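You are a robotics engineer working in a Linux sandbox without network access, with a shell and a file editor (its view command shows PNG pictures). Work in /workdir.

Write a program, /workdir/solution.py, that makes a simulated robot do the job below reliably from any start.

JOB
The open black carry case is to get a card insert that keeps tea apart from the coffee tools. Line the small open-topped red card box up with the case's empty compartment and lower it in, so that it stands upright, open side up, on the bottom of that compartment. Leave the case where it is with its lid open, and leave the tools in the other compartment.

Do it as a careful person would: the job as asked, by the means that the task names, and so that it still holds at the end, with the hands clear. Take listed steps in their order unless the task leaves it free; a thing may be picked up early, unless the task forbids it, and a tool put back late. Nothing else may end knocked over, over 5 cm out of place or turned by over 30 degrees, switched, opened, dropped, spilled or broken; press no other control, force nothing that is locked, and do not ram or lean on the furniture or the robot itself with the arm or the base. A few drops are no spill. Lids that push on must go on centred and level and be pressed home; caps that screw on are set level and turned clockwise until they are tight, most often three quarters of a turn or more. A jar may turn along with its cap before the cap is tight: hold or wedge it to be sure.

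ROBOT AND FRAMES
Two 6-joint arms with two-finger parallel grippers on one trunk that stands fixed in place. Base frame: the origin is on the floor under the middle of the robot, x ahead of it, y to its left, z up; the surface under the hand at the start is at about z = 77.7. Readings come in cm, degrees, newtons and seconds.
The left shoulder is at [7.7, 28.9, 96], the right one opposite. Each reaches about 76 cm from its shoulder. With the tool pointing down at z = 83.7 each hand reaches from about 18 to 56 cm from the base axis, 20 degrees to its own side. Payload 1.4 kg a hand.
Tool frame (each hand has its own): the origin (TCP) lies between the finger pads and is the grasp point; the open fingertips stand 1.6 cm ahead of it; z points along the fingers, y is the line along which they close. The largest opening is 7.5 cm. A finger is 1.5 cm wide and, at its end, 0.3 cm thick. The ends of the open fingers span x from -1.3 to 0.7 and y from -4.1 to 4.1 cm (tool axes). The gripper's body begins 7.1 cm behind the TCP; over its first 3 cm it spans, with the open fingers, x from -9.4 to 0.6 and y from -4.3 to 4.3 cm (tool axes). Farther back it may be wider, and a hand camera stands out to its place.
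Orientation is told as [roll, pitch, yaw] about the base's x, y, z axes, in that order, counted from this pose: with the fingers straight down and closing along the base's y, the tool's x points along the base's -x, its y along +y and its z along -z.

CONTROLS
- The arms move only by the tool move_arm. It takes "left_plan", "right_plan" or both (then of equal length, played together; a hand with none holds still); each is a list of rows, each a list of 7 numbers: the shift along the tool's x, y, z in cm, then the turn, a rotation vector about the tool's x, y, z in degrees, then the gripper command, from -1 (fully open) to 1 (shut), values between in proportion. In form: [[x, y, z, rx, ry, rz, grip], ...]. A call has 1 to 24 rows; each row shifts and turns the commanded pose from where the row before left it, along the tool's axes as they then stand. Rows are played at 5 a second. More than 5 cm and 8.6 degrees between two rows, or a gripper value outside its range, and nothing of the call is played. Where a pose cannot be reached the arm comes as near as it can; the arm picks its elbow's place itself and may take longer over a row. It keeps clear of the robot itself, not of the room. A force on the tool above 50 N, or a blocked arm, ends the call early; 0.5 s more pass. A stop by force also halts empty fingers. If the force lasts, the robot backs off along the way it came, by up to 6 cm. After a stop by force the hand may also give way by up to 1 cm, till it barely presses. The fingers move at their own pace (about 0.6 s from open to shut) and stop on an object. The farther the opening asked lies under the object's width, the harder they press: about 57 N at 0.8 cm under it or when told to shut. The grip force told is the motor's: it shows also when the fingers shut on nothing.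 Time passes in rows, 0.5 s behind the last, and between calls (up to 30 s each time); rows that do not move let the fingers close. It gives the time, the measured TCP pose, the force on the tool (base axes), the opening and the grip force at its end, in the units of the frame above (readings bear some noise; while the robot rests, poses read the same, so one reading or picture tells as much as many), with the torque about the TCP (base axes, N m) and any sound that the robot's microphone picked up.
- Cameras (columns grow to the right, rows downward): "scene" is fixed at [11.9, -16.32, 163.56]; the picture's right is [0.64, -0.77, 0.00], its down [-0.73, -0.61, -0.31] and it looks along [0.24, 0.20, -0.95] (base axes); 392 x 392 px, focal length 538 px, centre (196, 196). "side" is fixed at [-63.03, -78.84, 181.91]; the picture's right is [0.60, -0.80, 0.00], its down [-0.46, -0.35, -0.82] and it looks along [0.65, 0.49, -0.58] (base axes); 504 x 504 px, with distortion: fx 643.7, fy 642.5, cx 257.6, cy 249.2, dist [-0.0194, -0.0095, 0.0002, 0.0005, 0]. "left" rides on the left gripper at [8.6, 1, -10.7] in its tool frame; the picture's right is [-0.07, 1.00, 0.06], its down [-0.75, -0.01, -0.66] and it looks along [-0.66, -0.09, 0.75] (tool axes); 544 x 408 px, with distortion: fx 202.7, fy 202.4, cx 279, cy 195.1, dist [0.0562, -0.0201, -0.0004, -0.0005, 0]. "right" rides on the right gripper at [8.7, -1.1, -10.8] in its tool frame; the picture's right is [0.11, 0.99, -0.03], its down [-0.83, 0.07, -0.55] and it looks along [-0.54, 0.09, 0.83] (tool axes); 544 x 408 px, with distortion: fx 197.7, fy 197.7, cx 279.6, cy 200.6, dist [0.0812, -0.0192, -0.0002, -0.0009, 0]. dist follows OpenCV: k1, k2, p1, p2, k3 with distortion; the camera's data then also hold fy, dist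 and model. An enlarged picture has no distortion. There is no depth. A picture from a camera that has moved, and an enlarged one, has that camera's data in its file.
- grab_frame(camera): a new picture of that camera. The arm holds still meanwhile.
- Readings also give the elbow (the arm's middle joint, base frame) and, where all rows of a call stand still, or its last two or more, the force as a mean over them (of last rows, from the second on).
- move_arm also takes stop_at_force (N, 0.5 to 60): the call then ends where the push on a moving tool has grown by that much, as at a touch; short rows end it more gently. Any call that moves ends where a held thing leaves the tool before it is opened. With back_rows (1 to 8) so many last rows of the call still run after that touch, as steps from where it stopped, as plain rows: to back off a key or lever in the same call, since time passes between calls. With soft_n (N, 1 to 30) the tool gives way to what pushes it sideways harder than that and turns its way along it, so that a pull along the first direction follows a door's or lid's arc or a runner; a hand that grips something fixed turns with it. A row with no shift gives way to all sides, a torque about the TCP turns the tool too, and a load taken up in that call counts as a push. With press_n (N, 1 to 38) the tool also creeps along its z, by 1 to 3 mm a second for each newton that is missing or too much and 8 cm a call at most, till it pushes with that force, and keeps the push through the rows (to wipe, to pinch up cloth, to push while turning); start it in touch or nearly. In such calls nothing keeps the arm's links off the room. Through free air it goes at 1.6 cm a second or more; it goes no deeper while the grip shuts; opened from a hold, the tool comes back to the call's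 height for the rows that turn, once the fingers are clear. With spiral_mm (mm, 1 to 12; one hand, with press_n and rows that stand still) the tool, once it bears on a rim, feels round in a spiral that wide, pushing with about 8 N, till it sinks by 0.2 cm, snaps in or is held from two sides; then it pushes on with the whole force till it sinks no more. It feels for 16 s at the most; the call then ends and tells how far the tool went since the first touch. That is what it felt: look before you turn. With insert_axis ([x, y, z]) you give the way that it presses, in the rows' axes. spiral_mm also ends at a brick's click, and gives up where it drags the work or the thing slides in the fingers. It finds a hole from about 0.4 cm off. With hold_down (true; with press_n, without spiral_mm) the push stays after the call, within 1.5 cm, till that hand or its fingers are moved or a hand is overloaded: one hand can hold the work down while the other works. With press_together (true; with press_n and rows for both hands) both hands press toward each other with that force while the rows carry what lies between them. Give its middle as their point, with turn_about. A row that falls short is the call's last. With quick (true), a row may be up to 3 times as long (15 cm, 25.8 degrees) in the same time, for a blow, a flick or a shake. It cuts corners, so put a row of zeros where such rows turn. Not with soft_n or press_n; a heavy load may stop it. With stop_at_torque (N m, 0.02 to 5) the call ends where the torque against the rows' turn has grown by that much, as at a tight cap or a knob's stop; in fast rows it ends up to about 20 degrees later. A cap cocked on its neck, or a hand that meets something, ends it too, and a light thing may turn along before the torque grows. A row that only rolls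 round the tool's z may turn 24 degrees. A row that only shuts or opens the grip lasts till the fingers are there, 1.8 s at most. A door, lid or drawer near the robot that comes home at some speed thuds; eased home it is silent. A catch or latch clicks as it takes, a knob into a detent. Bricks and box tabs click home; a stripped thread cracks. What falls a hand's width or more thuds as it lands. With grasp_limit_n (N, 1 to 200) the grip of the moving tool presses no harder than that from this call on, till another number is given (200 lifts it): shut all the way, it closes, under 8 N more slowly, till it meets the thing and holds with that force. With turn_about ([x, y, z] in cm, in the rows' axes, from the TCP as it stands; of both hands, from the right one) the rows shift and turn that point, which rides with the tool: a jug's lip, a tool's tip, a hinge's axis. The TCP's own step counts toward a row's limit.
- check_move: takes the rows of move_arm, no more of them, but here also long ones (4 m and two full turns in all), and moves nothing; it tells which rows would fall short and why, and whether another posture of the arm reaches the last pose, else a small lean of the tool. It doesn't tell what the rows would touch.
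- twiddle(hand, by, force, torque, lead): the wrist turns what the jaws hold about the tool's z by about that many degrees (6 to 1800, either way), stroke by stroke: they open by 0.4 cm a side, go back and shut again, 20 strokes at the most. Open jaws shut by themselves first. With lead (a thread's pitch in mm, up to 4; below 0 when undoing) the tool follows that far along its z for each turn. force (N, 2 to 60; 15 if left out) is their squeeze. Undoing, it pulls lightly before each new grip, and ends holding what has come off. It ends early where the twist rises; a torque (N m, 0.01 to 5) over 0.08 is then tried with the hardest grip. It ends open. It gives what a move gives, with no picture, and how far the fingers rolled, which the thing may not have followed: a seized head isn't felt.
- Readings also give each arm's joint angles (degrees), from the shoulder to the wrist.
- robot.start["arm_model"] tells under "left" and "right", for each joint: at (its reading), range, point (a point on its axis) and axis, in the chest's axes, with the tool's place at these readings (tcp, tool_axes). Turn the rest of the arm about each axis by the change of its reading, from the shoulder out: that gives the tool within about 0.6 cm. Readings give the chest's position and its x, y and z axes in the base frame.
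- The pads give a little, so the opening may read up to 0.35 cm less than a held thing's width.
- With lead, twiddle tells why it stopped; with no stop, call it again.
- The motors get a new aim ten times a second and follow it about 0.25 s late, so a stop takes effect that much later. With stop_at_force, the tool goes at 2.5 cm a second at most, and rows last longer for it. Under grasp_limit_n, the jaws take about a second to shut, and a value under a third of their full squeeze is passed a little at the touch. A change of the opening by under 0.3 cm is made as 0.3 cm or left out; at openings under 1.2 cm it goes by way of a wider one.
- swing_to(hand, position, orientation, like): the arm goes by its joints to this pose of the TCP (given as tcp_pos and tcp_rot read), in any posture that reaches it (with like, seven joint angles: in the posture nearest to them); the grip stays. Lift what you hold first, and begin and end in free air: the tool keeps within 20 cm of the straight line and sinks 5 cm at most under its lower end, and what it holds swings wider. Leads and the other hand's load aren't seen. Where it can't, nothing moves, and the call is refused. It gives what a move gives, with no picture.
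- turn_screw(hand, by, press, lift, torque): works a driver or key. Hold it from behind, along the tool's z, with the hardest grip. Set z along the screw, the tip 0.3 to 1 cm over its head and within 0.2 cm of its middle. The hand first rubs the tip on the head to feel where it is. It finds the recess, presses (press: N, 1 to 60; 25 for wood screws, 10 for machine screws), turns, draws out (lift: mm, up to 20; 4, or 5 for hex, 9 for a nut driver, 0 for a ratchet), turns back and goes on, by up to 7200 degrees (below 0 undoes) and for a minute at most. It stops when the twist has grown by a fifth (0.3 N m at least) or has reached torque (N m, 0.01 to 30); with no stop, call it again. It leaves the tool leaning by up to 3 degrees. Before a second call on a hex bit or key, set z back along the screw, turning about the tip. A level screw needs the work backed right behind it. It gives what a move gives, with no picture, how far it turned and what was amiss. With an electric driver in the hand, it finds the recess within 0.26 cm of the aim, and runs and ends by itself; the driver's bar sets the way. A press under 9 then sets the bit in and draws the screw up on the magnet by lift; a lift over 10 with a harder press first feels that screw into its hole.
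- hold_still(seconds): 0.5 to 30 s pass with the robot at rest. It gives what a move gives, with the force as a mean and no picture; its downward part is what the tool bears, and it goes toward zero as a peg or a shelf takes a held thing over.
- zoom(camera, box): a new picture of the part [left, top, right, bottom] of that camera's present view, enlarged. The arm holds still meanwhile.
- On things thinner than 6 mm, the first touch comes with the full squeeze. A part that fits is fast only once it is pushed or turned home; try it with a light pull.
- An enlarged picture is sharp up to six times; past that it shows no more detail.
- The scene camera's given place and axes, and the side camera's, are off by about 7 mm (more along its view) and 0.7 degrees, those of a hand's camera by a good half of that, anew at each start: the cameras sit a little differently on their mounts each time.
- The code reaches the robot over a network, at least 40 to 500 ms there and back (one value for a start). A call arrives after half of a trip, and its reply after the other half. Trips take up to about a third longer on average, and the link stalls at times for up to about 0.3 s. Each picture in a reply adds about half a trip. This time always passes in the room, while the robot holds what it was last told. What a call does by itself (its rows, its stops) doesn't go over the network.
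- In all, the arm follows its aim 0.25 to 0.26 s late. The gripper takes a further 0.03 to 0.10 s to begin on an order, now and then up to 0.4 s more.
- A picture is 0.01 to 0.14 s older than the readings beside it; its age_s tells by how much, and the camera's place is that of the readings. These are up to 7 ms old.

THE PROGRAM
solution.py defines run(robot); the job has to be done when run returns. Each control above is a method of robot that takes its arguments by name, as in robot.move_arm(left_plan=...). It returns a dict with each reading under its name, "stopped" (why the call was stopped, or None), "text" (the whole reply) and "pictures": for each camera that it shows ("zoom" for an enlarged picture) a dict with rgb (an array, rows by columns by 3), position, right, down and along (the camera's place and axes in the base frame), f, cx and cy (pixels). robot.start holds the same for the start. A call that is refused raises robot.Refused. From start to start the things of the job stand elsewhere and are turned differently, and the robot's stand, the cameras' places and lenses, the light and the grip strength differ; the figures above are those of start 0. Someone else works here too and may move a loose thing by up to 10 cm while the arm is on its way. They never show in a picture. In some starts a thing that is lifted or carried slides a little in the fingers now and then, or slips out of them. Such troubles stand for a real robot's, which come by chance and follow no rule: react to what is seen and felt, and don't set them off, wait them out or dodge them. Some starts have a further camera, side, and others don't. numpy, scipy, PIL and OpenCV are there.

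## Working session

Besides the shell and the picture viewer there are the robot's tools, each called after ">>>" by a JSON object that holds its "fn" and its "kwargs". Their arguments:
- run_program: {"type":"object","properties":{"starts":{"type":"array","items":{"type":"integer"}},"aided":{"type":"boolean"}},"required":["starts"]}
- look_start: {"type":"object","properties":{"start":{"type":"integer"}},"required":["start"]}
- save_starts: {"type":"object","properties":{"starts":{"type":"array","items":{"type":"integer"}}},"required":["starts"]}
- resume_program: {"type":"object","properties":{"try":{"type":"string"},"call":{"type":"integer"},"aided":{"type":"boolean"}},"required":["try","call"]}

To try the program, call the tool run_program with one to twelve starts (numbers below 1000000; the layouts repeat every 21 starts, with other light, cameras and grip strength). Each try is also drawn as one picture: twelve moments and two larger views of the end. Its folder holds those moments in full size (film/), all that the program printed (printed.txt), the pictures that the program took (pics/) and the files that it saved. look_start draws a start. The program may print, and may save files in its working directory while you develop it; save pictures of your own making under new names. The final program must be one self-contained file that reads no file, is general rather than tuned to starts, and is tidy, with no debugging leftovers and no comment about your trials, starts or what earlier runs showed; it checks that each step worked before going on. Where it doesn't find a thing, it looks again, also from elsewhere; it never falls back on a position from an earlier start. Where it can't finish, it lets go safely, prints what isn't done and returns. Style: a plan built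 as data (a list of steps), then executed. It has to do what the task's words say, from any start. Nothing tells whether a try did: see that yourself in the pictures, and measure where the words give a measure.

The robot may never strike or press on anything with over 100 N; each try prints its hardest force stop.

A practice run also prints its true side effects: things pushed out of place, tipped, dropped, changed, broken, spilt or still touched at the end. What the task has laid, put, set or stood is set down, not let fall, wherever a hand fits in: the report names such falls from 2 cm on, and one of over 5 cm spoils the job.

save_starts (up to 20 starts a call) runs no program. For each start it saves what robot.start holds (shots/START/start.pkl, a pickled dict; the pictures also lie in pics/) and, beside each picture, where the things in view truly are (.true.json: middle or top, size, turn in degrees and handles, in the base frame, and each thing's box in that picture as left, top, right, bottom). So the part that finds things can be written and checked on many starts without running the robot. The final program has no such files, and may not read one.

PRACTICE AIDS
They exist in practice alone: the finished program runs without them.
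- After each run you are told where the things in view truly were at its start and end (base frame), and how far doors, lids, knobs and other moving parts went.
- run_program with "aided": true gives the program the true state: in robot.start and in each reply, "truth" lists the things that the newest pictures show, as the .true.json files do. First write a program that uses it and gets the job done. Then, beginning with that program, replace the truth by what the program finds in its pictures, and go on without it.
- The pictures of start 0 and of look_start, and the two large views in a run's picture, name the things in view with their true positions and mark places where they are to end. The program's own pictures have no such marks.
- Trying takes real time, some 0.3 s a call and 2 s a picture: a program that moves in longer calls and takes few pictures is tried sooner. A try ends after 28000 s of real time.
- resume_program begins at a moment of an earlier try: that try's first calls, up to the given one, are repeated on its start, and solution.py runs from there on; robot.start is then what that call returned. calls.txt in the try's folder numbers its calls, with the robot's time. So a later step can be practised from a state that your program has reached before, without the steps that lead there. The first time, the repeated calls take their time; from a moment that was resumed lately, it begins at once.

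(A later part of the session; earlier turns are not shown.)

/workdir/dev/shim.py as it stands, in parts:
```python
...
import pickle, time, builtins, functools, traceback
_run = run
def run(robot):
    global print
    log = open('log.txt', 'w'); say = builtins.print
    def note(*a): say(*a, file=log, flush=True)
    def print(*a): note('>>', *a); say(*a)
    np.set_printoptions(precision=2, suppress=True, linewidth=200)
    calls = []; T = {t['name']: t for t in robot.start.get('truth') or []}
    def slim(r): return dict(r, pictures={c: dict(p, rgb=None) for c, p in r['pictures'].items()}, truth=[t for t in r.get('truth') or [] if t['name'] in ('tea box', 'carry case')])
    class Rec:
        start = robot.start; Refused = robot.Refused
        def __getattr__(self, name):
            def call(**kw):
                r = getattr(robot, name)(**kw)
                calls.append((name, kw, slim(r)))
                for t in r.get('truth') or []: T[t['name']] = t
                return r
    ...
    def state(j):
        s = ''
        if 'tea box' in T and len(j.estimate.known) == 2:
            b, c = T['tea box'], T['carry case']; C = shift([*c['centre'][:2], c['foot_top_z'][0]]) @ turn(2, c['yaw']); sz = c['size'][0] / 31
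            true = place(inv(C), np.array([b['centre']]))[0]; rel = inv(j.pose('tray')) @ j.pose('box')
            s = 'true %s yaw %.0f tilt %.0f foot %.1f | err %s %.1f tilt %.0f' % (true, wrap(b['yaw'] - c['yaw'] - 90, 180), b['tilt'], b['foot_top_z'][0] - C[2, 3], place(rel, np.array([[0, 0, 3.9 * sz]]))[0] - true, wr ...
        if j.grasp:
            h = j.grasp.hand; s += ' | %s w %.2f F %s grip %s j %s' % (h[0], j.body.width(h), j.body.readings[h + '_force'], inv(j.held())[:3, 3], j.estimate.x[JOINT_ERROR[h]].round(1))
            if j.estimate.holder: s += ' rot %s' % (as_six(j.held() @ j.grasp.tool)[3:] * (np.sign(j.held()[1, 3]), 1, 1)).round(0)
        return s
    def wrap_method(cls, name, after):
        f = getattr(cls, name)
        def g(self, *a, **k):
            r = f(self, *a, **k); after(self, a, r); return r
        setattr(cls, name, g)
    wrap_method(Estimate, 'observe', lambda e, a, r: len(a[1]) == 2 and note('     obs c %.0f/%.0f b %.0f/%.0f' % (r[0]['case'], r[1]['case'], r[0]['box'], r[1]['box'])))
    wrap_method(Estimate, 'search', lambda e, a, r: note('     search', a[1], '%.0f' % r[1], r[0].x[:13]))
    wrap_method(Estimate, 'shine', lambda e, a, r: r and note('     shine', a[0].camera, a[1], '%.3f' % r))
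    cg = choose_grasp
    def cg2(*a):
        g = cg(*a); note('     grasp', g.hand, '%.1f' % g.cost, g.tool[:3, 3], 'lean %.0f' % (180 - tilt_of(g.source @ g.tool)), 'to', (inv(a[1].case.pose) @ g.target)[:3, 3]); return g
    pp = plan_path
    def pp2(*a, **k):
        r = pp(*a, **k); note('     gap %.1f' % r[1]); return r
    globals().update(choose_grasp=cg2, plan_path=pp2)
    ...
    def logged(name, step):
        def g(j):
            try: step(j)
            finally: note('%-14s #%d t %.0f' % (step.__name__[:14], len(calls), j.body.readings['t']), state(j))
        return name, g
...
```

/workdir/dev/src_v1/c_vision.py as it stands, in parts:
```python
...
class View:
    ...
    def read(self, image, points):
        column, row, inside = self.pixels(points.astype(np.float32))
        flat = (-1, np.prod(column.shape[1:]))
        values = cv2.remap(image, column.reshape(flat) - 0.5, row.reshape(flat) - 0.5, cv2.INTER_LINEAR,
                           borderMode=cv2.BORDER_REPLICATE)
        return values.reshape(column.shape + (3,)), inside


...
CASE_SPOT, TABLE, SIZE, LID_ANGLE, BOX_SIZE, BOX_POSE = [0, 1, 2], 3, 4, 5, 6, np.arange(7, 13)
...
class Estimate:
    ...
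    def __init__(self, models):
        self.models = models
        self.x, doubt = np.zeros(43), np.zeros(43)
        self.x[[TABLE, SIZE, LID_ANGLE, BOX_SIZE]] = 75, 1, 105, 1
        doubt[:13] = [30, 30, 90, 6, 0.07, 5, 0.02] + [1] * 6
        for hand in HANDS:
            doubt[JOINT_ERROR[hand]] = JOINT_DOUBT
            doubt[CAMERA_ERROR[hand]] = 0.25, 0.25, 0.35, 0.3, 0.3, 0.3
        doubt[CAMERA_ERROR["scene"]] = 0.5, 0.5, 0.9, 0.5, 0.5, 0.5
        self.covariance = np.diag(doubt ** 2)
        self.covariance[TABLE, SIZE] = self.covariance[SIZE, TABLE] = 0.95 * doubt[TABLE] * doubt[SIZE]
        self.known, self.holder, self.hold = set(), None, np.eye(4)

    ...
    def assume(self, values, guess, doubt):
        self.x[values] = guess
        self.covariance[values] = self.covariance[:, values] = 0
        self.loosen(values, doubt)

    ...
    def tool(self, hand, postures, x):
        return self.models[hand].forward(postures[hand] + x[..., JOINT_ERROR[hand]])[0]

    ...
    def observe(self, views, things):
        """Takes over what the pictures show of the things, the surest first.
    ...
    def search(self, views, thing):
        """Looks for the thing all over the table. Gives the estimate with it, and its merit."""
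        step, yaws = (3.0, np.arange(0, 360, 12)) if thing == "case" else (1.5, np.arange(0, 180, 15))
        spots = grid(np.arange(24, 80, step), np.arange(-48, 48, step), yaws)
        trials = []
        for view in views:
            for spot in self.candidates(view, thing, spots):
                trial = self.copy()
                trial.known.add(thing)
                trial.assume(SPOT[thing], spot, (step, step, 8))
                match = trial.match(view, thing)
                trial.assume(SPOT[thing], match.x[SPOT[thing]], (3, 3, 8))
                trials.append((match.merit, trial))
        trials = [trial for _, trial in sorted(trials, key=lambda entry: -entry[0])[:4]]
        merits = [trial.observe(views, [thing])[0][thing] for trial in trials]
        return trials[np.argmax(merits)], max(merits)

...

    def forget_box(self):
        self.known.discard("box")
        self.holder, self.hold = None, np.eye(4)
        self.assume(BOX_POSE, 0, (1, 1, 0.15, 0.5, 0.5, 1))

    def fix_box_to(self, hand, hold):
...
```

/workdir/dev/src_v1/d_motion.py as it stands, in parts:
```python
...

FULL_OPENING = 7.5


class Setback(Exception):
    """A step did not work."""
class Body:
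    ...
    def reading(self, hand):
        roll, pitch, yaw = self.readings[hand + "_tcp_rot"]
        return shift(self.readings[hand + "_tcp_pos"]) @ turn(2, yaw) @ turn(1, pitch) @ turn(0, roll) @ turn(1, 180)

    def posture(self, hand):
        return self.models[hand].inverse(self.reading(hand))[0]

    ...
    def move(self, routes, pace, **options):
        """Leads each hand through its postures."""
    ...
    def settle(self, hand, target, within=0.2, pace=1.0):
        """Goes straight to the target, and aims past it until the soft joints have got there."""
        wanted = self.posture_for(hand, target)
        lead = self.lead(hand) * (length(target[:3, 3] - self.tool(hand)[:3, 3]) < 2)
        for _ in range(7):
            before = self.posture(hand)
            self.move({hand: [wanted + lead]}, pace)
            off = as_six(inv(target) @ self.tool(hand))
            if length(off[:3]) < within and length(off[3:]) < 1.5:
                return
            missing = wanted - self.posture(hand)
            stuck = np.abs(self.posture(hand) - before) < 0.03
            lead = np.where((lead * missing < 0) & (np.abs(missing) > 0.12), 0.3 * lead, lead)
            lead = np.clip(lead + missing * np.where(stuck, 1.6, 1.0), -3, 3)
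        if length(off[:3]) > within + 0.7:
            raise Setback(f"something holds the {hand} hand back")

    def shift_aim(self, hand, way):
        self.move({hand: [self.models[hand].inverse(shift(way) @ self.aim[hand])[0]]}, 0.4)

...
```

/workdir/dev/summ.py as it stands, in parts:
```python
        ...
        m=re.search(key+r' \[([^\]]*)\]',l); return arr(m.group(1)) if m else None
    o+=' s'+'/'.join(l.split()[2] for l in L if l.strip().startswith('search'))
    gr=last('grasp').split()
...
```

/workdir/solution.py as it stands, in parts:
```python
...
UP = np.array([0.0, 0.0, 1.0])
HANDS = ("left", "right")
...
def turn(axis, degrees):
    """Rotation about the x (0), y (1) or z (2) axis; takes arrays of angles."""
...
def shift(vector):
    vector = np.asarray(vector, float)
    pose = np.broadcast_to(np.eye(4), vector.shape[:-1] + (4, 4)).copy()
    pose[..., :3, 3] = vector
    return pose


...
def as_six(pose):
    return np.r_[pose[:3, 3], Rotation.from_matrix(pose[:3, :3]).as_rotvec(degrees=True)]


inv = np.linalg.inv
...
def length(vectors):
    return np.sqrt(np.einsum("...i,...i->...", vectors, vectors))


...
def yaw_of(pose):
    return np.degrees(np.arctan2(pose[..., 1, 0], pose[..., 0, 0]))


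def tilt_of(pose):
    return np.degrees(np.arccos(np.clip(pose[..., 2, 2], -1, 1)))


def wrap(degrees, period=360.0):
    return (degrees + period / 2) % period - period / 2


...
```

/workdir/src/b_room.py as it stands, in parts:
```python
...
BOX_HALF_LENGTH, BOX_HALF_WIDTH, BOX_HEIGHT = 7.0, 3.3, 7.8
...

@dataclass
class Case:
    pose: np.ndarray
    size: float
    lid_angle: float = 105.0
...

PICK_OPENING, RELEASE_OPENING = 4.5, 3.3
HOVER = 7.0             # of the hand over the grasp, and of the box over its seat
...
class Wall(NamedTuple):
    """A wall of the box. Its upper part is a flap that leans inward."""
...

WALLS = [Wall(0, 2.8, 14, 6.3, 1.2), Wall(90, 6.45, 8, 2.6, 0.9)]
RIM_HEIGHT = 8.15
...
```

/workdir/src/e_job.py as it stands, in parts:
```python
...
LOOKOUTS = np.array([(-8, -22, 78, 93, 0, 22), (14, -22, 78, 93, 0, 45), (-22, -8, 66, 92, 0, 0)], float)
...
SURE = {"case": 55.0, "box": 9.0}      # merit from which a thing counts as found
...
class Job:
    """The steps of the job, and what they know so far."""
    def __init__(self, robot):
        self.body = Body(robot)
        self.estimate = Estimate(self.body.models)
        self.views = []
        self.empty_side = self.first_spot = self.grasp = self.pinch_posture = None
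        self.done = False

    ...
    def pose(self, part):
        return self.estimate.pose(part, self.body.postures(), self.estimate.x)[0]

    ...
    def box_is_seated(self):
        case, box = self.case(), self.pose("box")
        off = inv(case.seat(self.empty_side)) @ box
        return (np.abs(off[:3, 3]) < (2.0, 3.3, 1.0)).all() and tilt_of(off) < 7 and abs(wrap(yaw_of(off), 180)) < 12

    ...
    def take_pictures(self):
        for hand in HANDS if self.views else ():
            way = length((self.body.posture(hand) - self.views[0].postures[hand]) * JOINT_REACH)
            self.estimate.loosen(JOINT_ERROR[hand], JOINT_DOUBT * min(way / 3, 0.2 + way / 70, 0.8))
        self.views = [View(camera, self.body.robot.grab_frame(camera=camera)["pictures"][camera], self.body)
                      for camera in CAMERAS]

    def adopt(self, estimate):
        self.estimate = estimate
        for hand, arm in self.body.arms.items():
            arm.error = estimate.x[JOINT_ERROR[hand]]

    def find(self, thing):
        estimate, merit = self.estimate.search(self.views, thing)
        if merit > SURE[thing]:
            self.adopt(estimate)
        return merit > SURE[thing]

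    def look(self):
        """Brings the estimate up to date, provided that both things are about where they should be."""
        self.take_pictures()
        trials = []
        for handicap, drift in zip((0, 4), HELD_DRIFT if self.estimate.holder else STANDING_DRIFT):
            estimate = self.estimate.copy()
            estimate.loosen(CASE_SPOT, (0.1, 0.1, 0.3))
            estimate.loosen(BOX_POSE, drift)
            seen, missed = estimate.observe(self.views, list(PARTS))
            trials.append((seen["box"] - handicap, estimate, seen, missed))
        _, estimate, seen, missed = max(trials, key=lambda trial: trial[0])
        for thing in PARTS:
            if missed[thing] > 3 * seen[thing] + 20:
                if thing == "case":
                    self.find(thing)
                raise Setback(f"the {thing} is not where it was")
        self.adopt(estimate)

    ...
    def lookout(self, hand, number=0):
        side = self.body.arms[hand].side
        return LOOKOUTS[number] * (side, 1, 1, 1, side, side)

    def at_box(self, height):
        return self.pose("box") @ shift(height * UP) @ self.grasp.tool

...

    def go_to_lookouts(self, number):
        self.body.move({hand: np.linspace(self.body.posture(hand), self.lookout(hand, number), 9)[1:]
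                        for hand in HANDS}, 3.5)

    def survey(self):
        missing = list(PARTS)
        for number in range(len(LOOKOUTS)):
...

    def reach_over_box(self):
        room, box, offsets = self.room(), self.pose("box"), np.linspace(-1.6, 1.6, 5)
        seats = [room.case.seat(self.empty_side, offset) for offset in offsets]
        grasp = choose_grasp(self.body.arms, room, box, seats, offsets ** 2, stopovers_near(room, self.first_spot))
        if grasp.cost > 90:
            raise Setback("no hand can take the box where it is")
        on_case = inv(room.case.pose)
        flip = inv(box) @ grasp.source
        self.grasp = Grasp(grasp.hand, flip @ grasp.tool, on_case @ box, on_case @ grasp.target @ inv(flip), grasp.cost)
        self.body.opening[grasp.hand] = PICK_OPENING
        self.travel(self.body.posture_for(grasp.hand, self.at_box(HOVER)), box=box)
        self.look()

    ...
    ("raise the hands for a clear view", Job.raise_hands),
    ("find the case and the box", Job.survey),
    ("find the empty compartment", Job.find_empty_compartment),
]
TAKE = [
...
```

```bash
cd /workdir && python - <<'E'
s=open('src/b_room.py').read()
s=s.replace("Wall(0, 2.8, 14, 6.3, 1.2), Wall(90, 6.45, 8, 2.6, 0.9)","Wall(0, 2.95, 2, 6.3, 1.2), Wall(90, 6.5, 7, 2.6, 0.9)")
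s=s.replace("PICK_OPENING, RELEASE_OPENING = 4.5, 3.3","PICK_OPENING, RELEASE_OPENING = 4.2, 2.8")
open('src/b_room.py','w').write(s)

s=open('src/d_motion.py').read()
a=s.index("        for _ in range(7):"); b=s.index("    def shift_aim")
s=s[:a]+'''        for _ in range(8):
            before = self.tool(hand)[:3, 3]
            self.move({hand: [wanted + lead]}, pace)
            here = self.tool(hand)[:3, 3]
            off = as_six(inv(target) @ self.tool(hand))
            if length(off[:3]) < within and length(off[3:]) < 1.5:
                return
            stuck = length(here - before) < 0.3 * length(off[:3])
            if stuck and length((self.aim[hand] - self.reading(hand))[:3, 3]) > LONGEST_LEAD:
                break
            lead = lead + (wanted - self.posture(hand)) * (1.3 if stuck else 0.85)
        if length(off[:3]) > within + 0.7:
            raise Setback(f"something holds the {hand} hand back")

'''+s[b:]
s=s.replace("FULL_OPENING = 7.5\n","FULL_OPENING = 7.5\nLONGEST_LEAD = 2.3      # of the aim over a hand that only friction holds back\n")
open('src/d_motion.py','w').write(s)

s=open('src/c_vision.py').read()
s=s.replace("doubt[:13] = [30, 30, 90, 6, 0.07, 5, 0.02]","doubt[:13] = [30, 30, 90, 6, 0.07, 3, 0.02]")
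s=s.replace('''    def forget_box(self):
        self.known.discard("box")
        self.holder, self.hold = None, np.eye(4)
        self.assume(BOX_POSE, 0, (1, 1, 0.15, 0.5, 0.5, 1))
''','''    def forget_box(self, rest=RESTS[0]):
        self.known.discard("box")
        self.holder = None
        self.hold = turn(0, rest.roll) @ turn(1, rest.pitch) @ shift(-BOX_HEIGHT / 2 * self.x[SIZE] * UP)
        self.assume(BOX_POSE, (0, 0, rest.height * self.x[SIZE], 0, 0, 0), (1, 1, *rest.doubt, 1))
''')
s=s.replace('''

@dataclass
class Match:''','''

class Rest(NamedTuple):
    """A way in which the box may be at rest."""
    height: float       # of its middle over the table
    roll: float
    pitch: float
    doubt: tuple        # of these three
    handicap: float     # in merit, as it is the less likely


RESTS = [
    Rest(3.9, 0, 0, (0.15, 0.5, 0.5), 0),       # upright on the table
    Rest(4.7, 0, 0, (0.3, 2, 2), 2),            # upright in the case
    Rest(3.5, 90, 0, (0.6, 5, 2), 4),           # on its side
    Rest(6.0, 40, 0, (1.2, 15, 8), 6),          # leaning on something with its side
    Rest(6.5, 0, 18, (1.2, 12, 10), 6),         # with one end up on something
    Rest(8.5, 0, 0, (1.2, 10, 8), 6),           # across the case's walls
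]


@dataclass
class Match:''')
s=s.replace('''        step, yaws = (3.0, np.arange(0, 360, 12)) if thing == "case" else (1.5, np.arange(0, 180, 15))
''','''        step, yaws = 3.0, np.arange(0, 360, 12)
        if thing == "box":
            step, yaws = 1.5, np.arange(0, 360 if tilt_of(self.hold) > 1 else 180, 15)
''')
open('src/c_vision.py','w').write(s)

s=open('src/e_job.py').read()
a=s.index("    def find(self, thing):"); b=s.index("    def look(self):")
s=s[:a]+'''    def sees_case(self):
        estimate, merit = self.estimate.search(self.views, "case")
        if merit > SURE["case"]:
            self.adopt(estimate)
        return merit > SURE["case"]

    def sees_box(self):
        trials = []
        for rest in RESTS:
            self.estimate.forget_box(rest)
            estimate, merit = self.estimate.search(self.views, "box")
            trials.append((merit - rest.handicap, estimate))
        merit, estimate = max(trials, key=lambda trial: trial[0])
        if merit > SURE["box"]:
            self.adopt(estimate)
        return merit > SURE["box"]

    def sees_tools(self):
        shine = {side: max(self.estimate.shine(view, side) for view in self.views) for side in (-1, 1)}
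        if max(shine.values()) > 2 * min(shine.values()) + 0.01:
            self.empty_side = min(shine, key=shine.get)
        return self.empty_side is not None

    def look_round(self, sees):
        """Tries one lookout after the other, until the pictures show what is sought."""
        for _ in LOOKOUTS:
            if sees():
                return
            self.go_to_lookouts((self.station + 1) % len(LOOKOUTS))
            self.take_pictures()
            self.estimate.observe(self.views, sorted(self.estimate.known))
        raise Setback("it shows from nowhere")

'''+s[b:]
s=s.replace("                    self.find(thing)\n","                    self.sees_case()\n")
a=s.index("    def go_to_lookouts(self, number):"); b=s.index("    def reach_over_box(self):")
s=s[:a]+'''    def find_case(self):
        self.estimate.forget_box()
        self.take_pictures()
        self.look_round(self.sees_case)

    def find_box(self):
        self.look_round(self.sees_box)
        if self.first_spot is None:
            self.first_spot = self.pose("box")[:3, 3]

    def find_empty_compartment(self):
        if self.empty_side is None:
            self.look_round(self.sees_tools)
        self.done = self.box_is_seated()

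'''+s[b:]
s=s.replace('''    def at_box(self, height):''','''    def go_to_lookouts(self, number):
        self.station = number
        self.body.move({hand: np.linspace(self.body.posture(hand), self.lookout(hand, number), 9)[1:]
                        for hand in HANDS}, 3.5)

    def at_box(self, height):''')
s=s.replace("        self.views = []\n","        self.views, self.station = [], 0\n")
s=s.replace('''    ("find the case and the box", Job.survey),
    ("find the empty compartment", Job.find_empty_compartment),
''','''    ("find the case", Job.find_case),
    ("find the box", Job.find_box),
    ("find the empty compartment", Job.find_empty_compartment),
    ("bring the hands back from looking round", Job.raise_hands),
''')
s=s.replace("tilt_of(off) < 7 and abs(wrap(yaw_of(off), 180)) < 12","tilt_of(off) < 6 and abs(wrap(yaw_of(off), 180)) < 8")
open('src/e_job.py','w').write(s)

s=open('dev/shim.py').read()
s=s.replace("                r = getattr(robot, name)(**kw)\n","""                if DROP and name == 'move_arm' and phase[0] == 'carry_box' and not phase[1]:
                    phase[1] = 1; key = [k for k in kw if k.endswith('_plan')][0]; n = DROP[0] + int(robot.start['left_tcp_pos'][0] * 100) % (DROP[1] - DROP[0]); note('     DROP at', n)
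                    kw = {key: [row[:6] + [0.8 if i >= n - 3 else 1] for i, row in enumerate(kw[key][:n])]}; calls.append((name, kw, slim(robot.move_arm(**kw))))
                    kw = {key: [[0] * 6 + [1]] * 3}; r = dict(robot.move_arm(**kw), stopped='test drop')
                else: r = getattr(robot, name)(**kw)
""")
s=s.replace("    calls = [];","    phase = ['', 0]; calls = [];").replace("            try: step(j)\n","            phase[0] = step.__name__\n            try: step(j)\n").replace("_run = run\n","_run = run\nDROP = None\n")
s=s.replace("'%.0f' % r[1], r[0].x[:13]))","'%.0f' % r[1], r[0].x[:7] if a[1] == 'case' else r[0].x[6:13]))")
s=s.replace("if j.estimate.holder: s +=","if j.estimate.holder: s +=").replace("'%-14s #%d t %.0f' % (step.__name__[:14], len(calls), j.body.readings['t'])","'%-14s #%d t %.0f cpu %.0f' % (step.__name__[:14], len(calls), j.body.readings['t'], time.process_time())")
open('dev/shim.py','w').write(s)
s=open('dev/summ.py').read()
s=s.replace("""o+=' s'+'/'.join(l.split()[2] for l in L if l.strip().startswith('search'))""","""o+=''.join((' c' if 'case' in l else '/')+l.split()[2] for l in L if l.strip().startswith('search'))""")
open('dev/summ.py','w').write(s)
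E
cat > build.sh <<'E'
#!/bin/sh
# ./build.sh [dev [a,b]]: concatenates src/ into solution.py (dev adds the logging shim; a,b = test release between these carry rows)
cd /workdir && cat src/[a-z]_*.py > solution.py
[ "$1" = dev ] && sed "s/^DROP = None/DROP = ${2:-None}/" dev/shim.py >> solution.py
python -c "import ast;ast.parse(open('solution.py').read())" && wc -l solution.py
E
./build.sh dev 12,24
```

```text
1412 solution.py
```

>>> {"fn": "run_program", "kwargs": {"starts": [65,69,70,73,76,80], "aided": true}}

```text
start 65: the program ran to its end; ended at 168 s after 96 calls; force stops 0; side effects: none; picture: runs/013_start65/film.png
truly, at the start (base frame, cm): tea box middle [43.3, -8.3, 74.5], turned 103.0 degrees; carry case right compartment top [45.3, 19.0, 71.5], turned -75.0 degrees; zip slider middle [30.0, 33.9, 75.0], slid to 21.98 (shut 0.0, open 22.0); carry case middle [43.4, 26.2, 73.2], turned -75.0 degrees; coffee scoop middle [37.9, 31.9, 72.5], turned -67.0 degrees; dosing funnel middle [44.6, 34.4, 73.1], turned -72.0 degrees; case lid middle [58.2, 30.2, 84.7], turned to 105.0 degrees (shut 0.0, open 105.0); lid middle [56.4, -0.4, 80.2], turned 15.0 degrees; orange marmalade jar middle [56.4, -0.4, 75.6], turned 15.0 degrees; glass carafe middle [59.4, -43.5, 78.8], turned -35.0 degrees; tamping mat middle [49.1, -65.3, 70.9], turned -97.0 degrees; coffee tamper middle [50.7, -67.1, 73.0], turned -86.0 degrees; coffee leveller middle [48.1, -71.1, 73.0], turned -86.0 degrees; long spoon middle [50.9, -59.8, 71.3], turned -50.0 degrees
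truly, at the end (base frame, cm): tea box middle [45.4, 19.0, 75.2], turned -164.0 degrees; carry case right compartment top [45.3, 19.0, 71.5], turned -75.0 degrees; zip slider middle [30.0, 33.9, 75.0], slid to 21.98 (shut 0.0, open 22.0); case lid middle [58.2, 30.2, 84.7], turned to 105.0 degrees (shut 0.0, open 105.0); coffee scoop middle [37.9, 31.9, 72.5], turned -67.0 degrees; dosing funnel middle [44.6, 34.4, 73.1], turned -72.0 degrees; carry case middle [43.4, 26.2, 73.2], turned -75.0 degrees; press lever middle [69.4, -25.7, 94.1], turned to -0.0 degrees (shut 0.0, open 110.0)
truly, parts that move: zip slider slides from 0 (shut) to 220 (open) mm: 219.8 at the start, 219.8 to 219.8 on the way, 219.8 at the end; case lid turns from 0 (shut) to 105 (open) degrees: 105 at the start, 105 to 105 on the way, 105 at the end; press lever turns from 0 (shut) to 110 (open) degrees: -0 at the start, -0 to -0 on the way, -0 at the end; press piston slides from -1 (shut) to 81 (open) mm: -0 at the start, -0 to -0 on the way, -0 at the end; mill crank turns from 0 (shut) to 360 (open) degrees: -0 at the start, -0 to -0 on the way, -0 at the end
Could not carry the box over: test drop.
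Done: the box stands upright in the empty compartment.

start 69: the program ran to its end; ended at 131 s after 93 calls; force stops 0; side effects: none; picture: runs/013_start69/film.png
truly, at the start (base frame, cm): tea box middle [42.1, -4.6, 73.6], turned -40.0 degrees; carry case right compartment top [54.5, 14.0, 70.7], turned -99.0 degrees; zip slider middle [46.8, 33.5, 74.2], slid to 21.59 (shut 0.0, open 21.6); carry case middle [55.6, 21.2, 72.4], turned -99.0 degrees; coffee scoop middle [53.1, 28.6, 71.7], turned -92.0 degrees; steel milk jug middle [53.6, -23.0, 74.9], turned -74.0 degrees; lid middle [44.8, 46.8, 79.2], turned -98.0 degrees; dosing funnel middle [60.0, 28.0, 72.2], turned -97.0 degrees; orange marmalade jar middle [44.8, 46.8, 74.8], turned -98.0 degrees; case lid middle [70.5, 18.8, 83.7], turned to 105.0 degrees (shut 0.0, open 105.0); press lever middle [68.5, -27.9, 92.9], turned to -0.0 degrees (shut 0.0, open 110.0); press piston middle [71.4, -21.8, 85.9], slid to -0.0 (shut -0.1, open 8.0); brew cylinder middle [71.3, -22.1, 84.7], turned -116.0 degrees; filter basket middle [70.5, -19.8, 80.8], turned 116.0 degrees; lever espresso press middle [69.6, -25.7, 82.7], turned -116.0 degrees
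truly, at the end (base frame, cm): tea box middle [54.4, 14.4, 74.4], turned -8.0 degrees; carry case right compartment top [54.5, 14.0, 70.7], turned -99.0 degrees; lid middle [44.8, 46.8, 79.2], turned -98.0 degrees; zip slider middle [46.8, 33.5, 74.2], slid to 21.59 (shut 0.0, open 21.6)
truly, parts that move: zip slider slides from 0 (shut) to 216 (open) mm: 215.9 at the start, 215.9 to 215.9 on the way, 215.9 at the end; case lid turns from 0 (shut) to 105 (open) degrees: 105 at the start, 105 to 105 on the way, 105 at the end; press lever turns from 0 (shut) to 110 (open) degrees: -0 at the start, -0 to -0 on the way, -0 at the end; press piston slides from -1 (shut) to 80 (open) mm: -0 at the start, -0 to -0 on the way, -0 at the end; mill crank turns from 0 (shut) to 360 (open) degrees: -0 at the start, -0 to -0 on the way, -0 at the end; dial turns from 0 (shut) to 355 (open) degrees: 0 at the start, 0 to 0 on the way, 0 at the end
Could not carry the box over: test drop.
Done: the box stands upright in the empty compartment.

start 70: the program ran to its end; ended at 134 s after 94 calls; force stops 0; side effects: none; picture: runs/013_start70/film.png
truly, at the start (base frame, cm): tea box middle [45.0, -12.6, 74.4], turned 73.0 degrees; carry case right compartment top [51.8, 15.5, 71.5], turned -52.0 degrees; zip slider middle [32.0, 23.3, 75.0], slid to 21.9 (shut 0.0, open 21.9); coffee scoop middle [40.0, 24.5, 72.6], turned -45.0 degrees; glass carafe middle [48.2, -40.2, 78.8], turned -111.0 degrees; carry case middle [47.3, 21.3, 73.1], turned -52.0 degrees; dosing funnel middle [45.3, 29.3, 73.1], turned -50.0 degrees; coffee tamper middle [47.3, -63.3, 73.2], turned -86.0 degrees; tamping mat middle [45.7, -62.1, 70.9], turned -96.0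 degrees; long spoon middle [45.5, -56.3, 71.3], turned -46.0 degrees; coffee leveller middle [44.8, -68.2, 72.9], turned -86.0 degrees; case lid middle [59.4, 30.6, 84.6], turned to 105.0 degrees (shut 0.0, open 105.0); cream pot lid middle [62.5, -50.2, 74.3], turned -121.0 degrees; used tissue middle [41.7, -77.2, 71.5], its own corners [[48.1, -77.2, 71.1], [41.2, -72.6, 71.5], [35.4, -77.0, 70.8], [41.9, -81.5, 71.9]], 70% lying open; cream pot middle [62.5, -50.2, 72.6], turned -121.0 degrees; gooseneck kettle middle [60.3, -70.9, 77.5], turned -138.0 degrees
truly, at the end (base frame, cm): tea box middle [52.0, 15.4, 75.2], turned -142.0 degrees; carry case right compartment top [51.8, 15.5, 71.5], turned -52.0 degrees; zip slider middle [32.0, 23.3, 75.0], slid to 21.9 (shut 0.0, open 21.9); coffee scoop middle [40.0, 24.5, 72.6], turned -45.0 degrees; glass carafe middle [48.2, -40.2, 78.8], turned -111.0 degrees; press lever middle [65.8, -23.6, 94.0], turned to -0.0 degrees (shut 0.0, open 110.0); case lid middle [59.4, 30.6, 84.6], turned to 105.0 degrees (shut 0.0, open 105.0); dosing funnel middle [45.3, 29.3, 73.1], turned -50.0 degrees
truly, parts that move: zip slider slides from 0 (shut) to 219 (open) mm: 219 at the start, 219 to 219 on the way, 219 at the end; case lid turns from 0 (shut) to 105 (open) degrees: 105 at the start, 105 to 105 on the way, 105 at the end; press lever turns from 0 (shut) to 110 (open) degrees: -0 at the start, -0 to -0 on the way, -0 at the end; press piston slides from -1 (shut) to 81 (open) mm: -0 at the start, -0 to -0 on the way, -0 at the end; mill crank turns from 0 (shut) to 360 (open) degrees: -0 at the start, -0 to -0 on the way, -0 at the end
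Could not carry the box over: test drop.
Done: the box stands upright in the empty compartment.

start 73: the program ran to its end; ended at 165 s after 104 calls; force stops 0; side effects: none; picture: runs/013_start73/film.png
truly, at the start (base frame, cm): tea box middle [44.8, -19.9, 80.9], turned 147.0 degrees; carry case right compartment top [53.3, 2.7, 77.7], turned -82.0 degrees; zip slider middle [38.7, 20.7, 81.5], slid to 23.86 (shut 0.0, open 23.9); cast iron weight middle [42.8, -43.7, 84.1], turned 116.0 degrees; coffee scoop middle [46.9, 17.5, 78.9], turned -74.0 degrees; carry case middle [52.1, 10.6, 79.5], turned -82.0 degrees; dosing funnel middle [54.5, 19.3, 79.6], turned -79.0 degrees; press lever middle [68.4, -38.3, 102.2], turned to -0.0 degrees (shut 0.0, open 110.0); glass carafe middle [50.4, -58.3, 85.7], turned -48.0 degrees; press piston middle [72.1, -31.7, 94.5], slid to -0.0 (shut -0.1, open 8.8); brew cylinder middle [71.9, -32.1, 93.2], turned -119.0 degrees; filter basket middle [71.2, -29.5, 88.9], turned 112.0 degrees; golden syrup bottle flip lid middle [41.3, 43.1, 93.7], turned to -0.0 degrees (shut 0.0, open 150.0); golden syrup bottle middle [41.3, 43.0, 85.1], turned 147.0 degrees; cut glass bowl middle [71.1, -31.8, 80.8], turned -92.0 degrees; case lid middle [68.6, 13.0, 92.0], turned to 105.0 degrees (shut 0.0, open 105.0)
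truly, at the end (base frame, cm): tea box middle [53.5, 2.9, 81.7], turned -171.0 degrees; carry case right compartment top [53.3, 2.7, 77.7], turned -82.0 degrees; golden syrup bottle flip lid middle [41.3, 43.1, 93.7], turned to -0.0 degrees (shut 0.0, open 150.0); zip slider middle [38.7, 20.7, 81.5], slid to 23.86 (shut 0.0, open 23.9); golden syrup bottle middle [41.3, 43.0, 85.1], turned 147.0 degrees; cast iron weight middle [42.8, -43.7, 84.1], turned 116.0 degrees; coffee scoop middle [46.9, 17.5, 78.9], turned -74.0 degrees; press lever middle [68.4, -38.3, 102.2], turned to -0.0 degrees (shut 0.0, open 110.0); dosing funnel middle [54.5, 19.3, 79.6], turned -79.0 degrees
truly, parts that move: zip slider slides from 0 (shut) to 239 (open) mm: 238.6 at the start, 238.6 to 238.6 on the way, 238.6 at the end; press lever turns from 0 (shut) to 110 (open) degrees: -0 at the start, -0 to -0 on the way, -0 at the end; press piston slides from -1 (shut) to 88 (open) mm: -0 at the start, -0 to -0 on the way, -0 at the end; golden syrup bottle flip lid turns from 0 (shut) to 150 (open) degrees: -0 at the start, -0 to -0 on the way, -0 at the end; case lid turns from 0 (shut) to 105 (open) degrees: 105 at the start, 105 to 105 on the way, 105 at the end; mill crank turns from 0 (shut) to 360 (open) degrees: -0 at the start, -0 to -0 on the way, -0 at the end; dial turns from 0 (shut) to 355 (open) degrees: 0 at the start, 0 to 0 on the way, 0 at the end
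Could not bring a hand over the box: the box is not where it was.
Could not carry the box over: test drop.
Done: the box stands upright in the empty compartment.

start 76: the program ran to its end; ended at 97 s after 68 calls; force stops 0; side effects: none; picture: runs/013_start76/film.png
truly, at the start (base frame, cm): tea box middle [42.5, -7.9, 73.4], turned -59.0 degrees; carry case right compartment top [44.0, 9.7, 70.5], turned -95.0 degrees; zip slider middle [34.8, 28.6, 74.0], slid to 21.58 (shut 0.0, open 21.6); carry case middle [44.6, 17.0, 72.2], turned -95.0 degrees; coffee scoop middle [41.4, 24.1, 71.6], turned -87.0 degrees; dosing funnel middle [48.4, 24.1, 72.0], turned -92.0 degrees; case lid middle [59.6, 15.7, 83.5], turned to 105.0 degrees (shut 0.0, open 105.0); press lever middle [69.5, -26.3, 92.7], turned to -0.0 degrees (shut 0.0, open 110.0); press piston middle [71.5, -19.9, 85.7], slid to -0.0 (shut -0.1, open 8.0); glass carafe middle [50.8, -47.0, 77.7], turned -24.0 degrees; brew cylinder middle [71.4, -20.2, 84.5], turned -108.0 degrees; filter basket middle [70.3, -18.1, 80.6], turned 124.0 degrees; lever espresso press middle [70.3, -24.0, 82.5], turned -108.0 degrees; orange marmalade jar middle [35.6, 50.0, 74.6], turned -93.0 degrees; cut glass bowl middle [70.5, -22.1, 73.5], turned -84.0 degrees; rubber cup pad middle [71.1, -22.6, 70.6], turned -112.0 degrees
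truly, at the end (base frame, cm): tea box middle [44.3, 9.8, 74.2], turned -4.0 degrees; carry case right compartment top [44.0, 9.7, 70.5], turned -95.0 degrees; zip slider middle [34.8, 28.6, 74.0], slid to 21.58 (shut 0.0, open 21.6); lid middle [35.6, 50.0, 79.0], turned -93.0 degrees; coffee scoop middle [41.4, 24.1, 71.6], turned -87.0 degrees; orange marmalade jar middle [35.6, 50.0, 74.6], turned -93.0 degrees; case lid middle [59.6, 15.7, 83.5], turned to 105.0 degrees (shut 0.0, open 105.0); dosing funnel middle [48.5, 24.1, 72.0], turned -92.0 degrees
truly, parts that move: zip slider slides from 0 (shut) to 216 (open) mm: 215.8 at the start, 215.8 to 215.8 on the way, 215.8 at the end; case lid turns from 0 (shut) to 105 (open) degrees: 105 at the start, 105 to 105 on the way, 105 at the end; press lever turns from 0 (shut) to 110 (open) degrees: -0 at the start, -0 to -0 on the way, -0 at the end; press piston slides from -1 (shut) to 80 (open) mm: -0 at the start, -0 to -0 on the way, -0 at the end; mill crank turns from 0 (shut) to 360 (open) degrees: -0 at the start, -0 to -0 on the way, -0 at the end; dial turns from 0 (shut) to 355 (open) degrees: 0 at the start, 0 to 0 on the way, 0 at the end
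Could not carry the box over: test drop.
Done: the box stands upright in the empty compartment.

start 80: the program ran to its end; ended at 142 s after 91 calls; force stops 0; side effects: none; picture: runs/013_start80/film.png
truly, at the start (base frame, cm): tea box middle [39.0, 3.6, 83.7], turned -56.0 degrees; carry case right compartment top [50.0, 30.2, 80.5], turned 0.0 degrees; zip slider middle [29.7, 18.1, 84.4], slid to 24.35 (shut 0.0, open 24.3); coffee scoop middle [34.1, 25.9, 81.6], turned 8.0 degrees; dosing funnel middle [33.5, 33.8, 82.3], turned 3.0 degrees; carry case middle [41.9, 30.2, 82.3], turned 0.0 degrees; case lid middle [41.8, 47.1, 95.1], turned to 105.0 degrees (shut 0.0, open 105.0); washing-up liquid middle [54.1, -18.1, 91.5], turned 82.0 degrees; glass carafe middle [45.7, -59.3, 88.6], turned -34.0 degrees; kitchen timer middle [56.1, 51.0, 81.5], turned -87.0 degrees; brew cylinder middle [70.9, -22.7, 96.2], turned -114.0 degrees; filter basket middle [70.0, -20.2, 91.9], turned 118.0 degrees; cut glass bowl middle [68.9, -24.9, 83.7], turned -83.0 degrees; rubber cup pad middle [69.6, -25.5, 80.6], turned -111.0 degrees; lever espresso press middle [69.1, -26.8, 94.0], turned -115.0 degrees
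truly, at the end (base frame, cm): tea box middle [50.0, 30.2, 84.6], turned 91.0 degrees; carry case right compartment top [50.1, 30.2, 80.5], turned 0.0 degrees; case lid middle [41.8, 47.0, 95.2], turned to 104.3 degrees (shut 0.0, open 105.0); zip slider middle [29.7, 18.1, 84.4], slid to 24.35 (shut 0.0, open 24.3); dosing funnel middle [33.5, 33.8, 82.3], turned 3.0 degrees; coffee scoop middle [34.1, 25.9, 81.6], turned 8.0 degrees; carry case middle [41.9, 30.2, 82.3], turned 0.0 degrees; washing-up liquid middle [54.1, -18.1, 91.5], turned 82.0 degrees; press lever middle [67.9, -29.3, 105.5], turned to -0.0 degrees (shut 0.0, open 110.0); glass carafe middle [45.7, -59.3, 88.6], turned -34.0 degrees
truly, parts that move: zip slider slides from 0 (shut) to 243 (open) mm: 243.5 at the start, 243.5 to 243.5 on the way, 243.5 at the end; case lid turns from 0 (shut) to 105 (open) degrees: 105 at the start, 104.2 to 105 on the way, 104.3 at the end; press lever turns from 0 (shut) to 110 (open) degrees: -0 at the start, -0 to -0 on the way, -0 at the end; mill crank turns from 0 (shut) to 360 (open) degrees: -0 at the start, -0 to -0 on the way, -0 at the end; press piston slides from -1 (shut) to 90 (open) mm: -0 at the start, -0 to -0 on the way, -0 at the end
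Could not carry the box over: test drop.
Done: the box stands upright in the empty compartment.
```

```bash
cd /workdir; python dev/summ.py 013; for k in 65 69 70 73 76 80; do grep -A1 DROP runs/013_start$k/log.txt | tr '\n' ' ' | cut -c1-120; grep find_box runs/013_start$k/log.txt | tail -1; done; tail -3 runs/013_start80/log.txt
```

```text
65(L2) c113/46/46/4/45/46/46 c104/39/39/5/39/40/37 l0.0 L10 gap2.8 pt2 rot[-2 1 1][-2 1 1] arr[-0.2 0 0.2] low[-0.2 0.1 0.2] t0 f0.7 end[7.5 0.1 4.4] 1 0 minb11 1 
69(L6) c151/35/35/7/33/32/30 c128/21/22/3/16/20/17 l0.0 L15 gap2.0 pt0 rot[1 -2 -1][2 -2 -0] arr[-0.4 0.1 0 ] low[-0.1 0.1 0.1] t1 f0.7 end[6.9 -0.1 4.4] 1 0 minb8 1 
70(L7) c169/48/44/5/45/44/41 c170/42/42/7/43/43/39 l0.5 L25 gap2.0 pt0 rot[-2 0 2][-4 0 2] arr[-0.1 0.1 -0.2] low[-0.1 0.1 -0.1] t2 f0.8 end[7.5 0.1 4.5] 0 0 minb14 1 
73(L10) c142/35/32/1/26/34/29 c146/28/25/2/23/26/22 c141/21/23/4/18/23/17 r1.0 L37 gap2.4 pt0 rot[-0 2 -1][1 2 -1] arr[-0.2 -0.2 0.2] low[-0.2 -0.2 0.1] t0 f1.1 end[7.8 0.3 4.8] 1 0 minb0 2 
76(L13) c146/36/36/10/33/34/31 l0.2 L15 gap2.0 pt0 rot[3 -7 0][3 -8 -0] arr[-0.2 -0.1 0.2] low[-0.1 -0.1 0.1] t1 f0.7 end[7.2 0.3 4.4] 1 0 minb5 1 
80(L17) c117/34/37/7/14/40/41 c114/33/35/7/34/36/34 l0.0 L10 gap2.0 pt1 rot[-1 0 -2][-1 5 -1] arr[-0.1 0.1 0.3] low[-0.1 0.1 0.1] t0 f0.8 end[8.1 0 4.9] 1 0 minb14 1 
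     DROP at 19 carry_box      #34 t 65 cpu 23 true [22.85 -7.06  3.7 ] yaw -35 tilt 0 foot 0.0 | err [-1.9   3.22  6.88
find_box       #41 t 77 cpu 37 true [22.85 -7.06  3.7 ] yaw -35 tilt 0 foot 0.0 | err [-0.17  0.08  0.02] 0.6 tilt 0
     DROP at 20 carry_box      #28 t 48 cpu 22 true [19.73 -5.68  3.6 ] yaw -13 tilt 0 foot 0.0 | err [-6.21  3.04  7.35
find_box       #35 t 58 cpu 36 true [19.73 -5.68  3.6 ] yaw -13 tilt 0 foot 0.0 | err [-0.27  0.02 -0.01] 0.1 tilt 0
     DROP at 14 carry_box      #29 t 49 cpu 22 true [ 22.53 -14.05   3.7 ] yaw 63 tilt 0 foot 0.0 | err [0.56 4.27 4.99]
find_box       #36 t 59 cpu 37 true [ 22.53 -14.05   3.7 ] yaw 63 tilt 0 foot 0.0 | err [-0.05  0.21 -0.03] 0.5 tilt 0
     DROP at 23 carry_box      #40 t 84 cpu 38 true [23.07 -3.24  4.  ] yaw -12 tilt 0 foot 0.0 | err [-6.62  2.19  8.91
find_box       #47 t 94 cpu 51 true [23.07 -3.24  4.  ] yaw -12 tilt 0 foot 0.0 | err [-0.13 -0.06  0.26] -0.2 tilt 2
     DROP at 22 carry_box      #28 t 54 cpu 22 true [12.22 -2.04  8.7 ] yaw -13 tilt 4 foot 4.5 | err [-0.45  0.9   2.33
find_box       #5 t 5 cpu 17 true [24.99  0.08  3.6 ] yaw -54 tilt 0 foot 0.0 | err [-0.18 -0.25  0.03] -0.2 tilt 0
     DROP at 22 carry_box      #28 t 52 cpu 22 true [  7.2 -18.3   4. ] yaw -60 tilt 0 foot 0.0 | err [0.59 9.53 7.98] 2
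find_box       #35 t 63 cpu 36 true [  7.2 -18.3   4. ] yaw -60 tilt 0 foot 0.0 | err [-0.21  0.29  0.16] 0.5 tilt 0
     obs c 117/0 b 41/0
check_box      #91 t 142 cpu 49 true [8.1 0.  4.9] yaw 1 tilt 0 foot 0.8 | err [-0.07  0.05  0.18] -0.6 tilt 2
>> Done: the box stands upright in the empty compartment.
```

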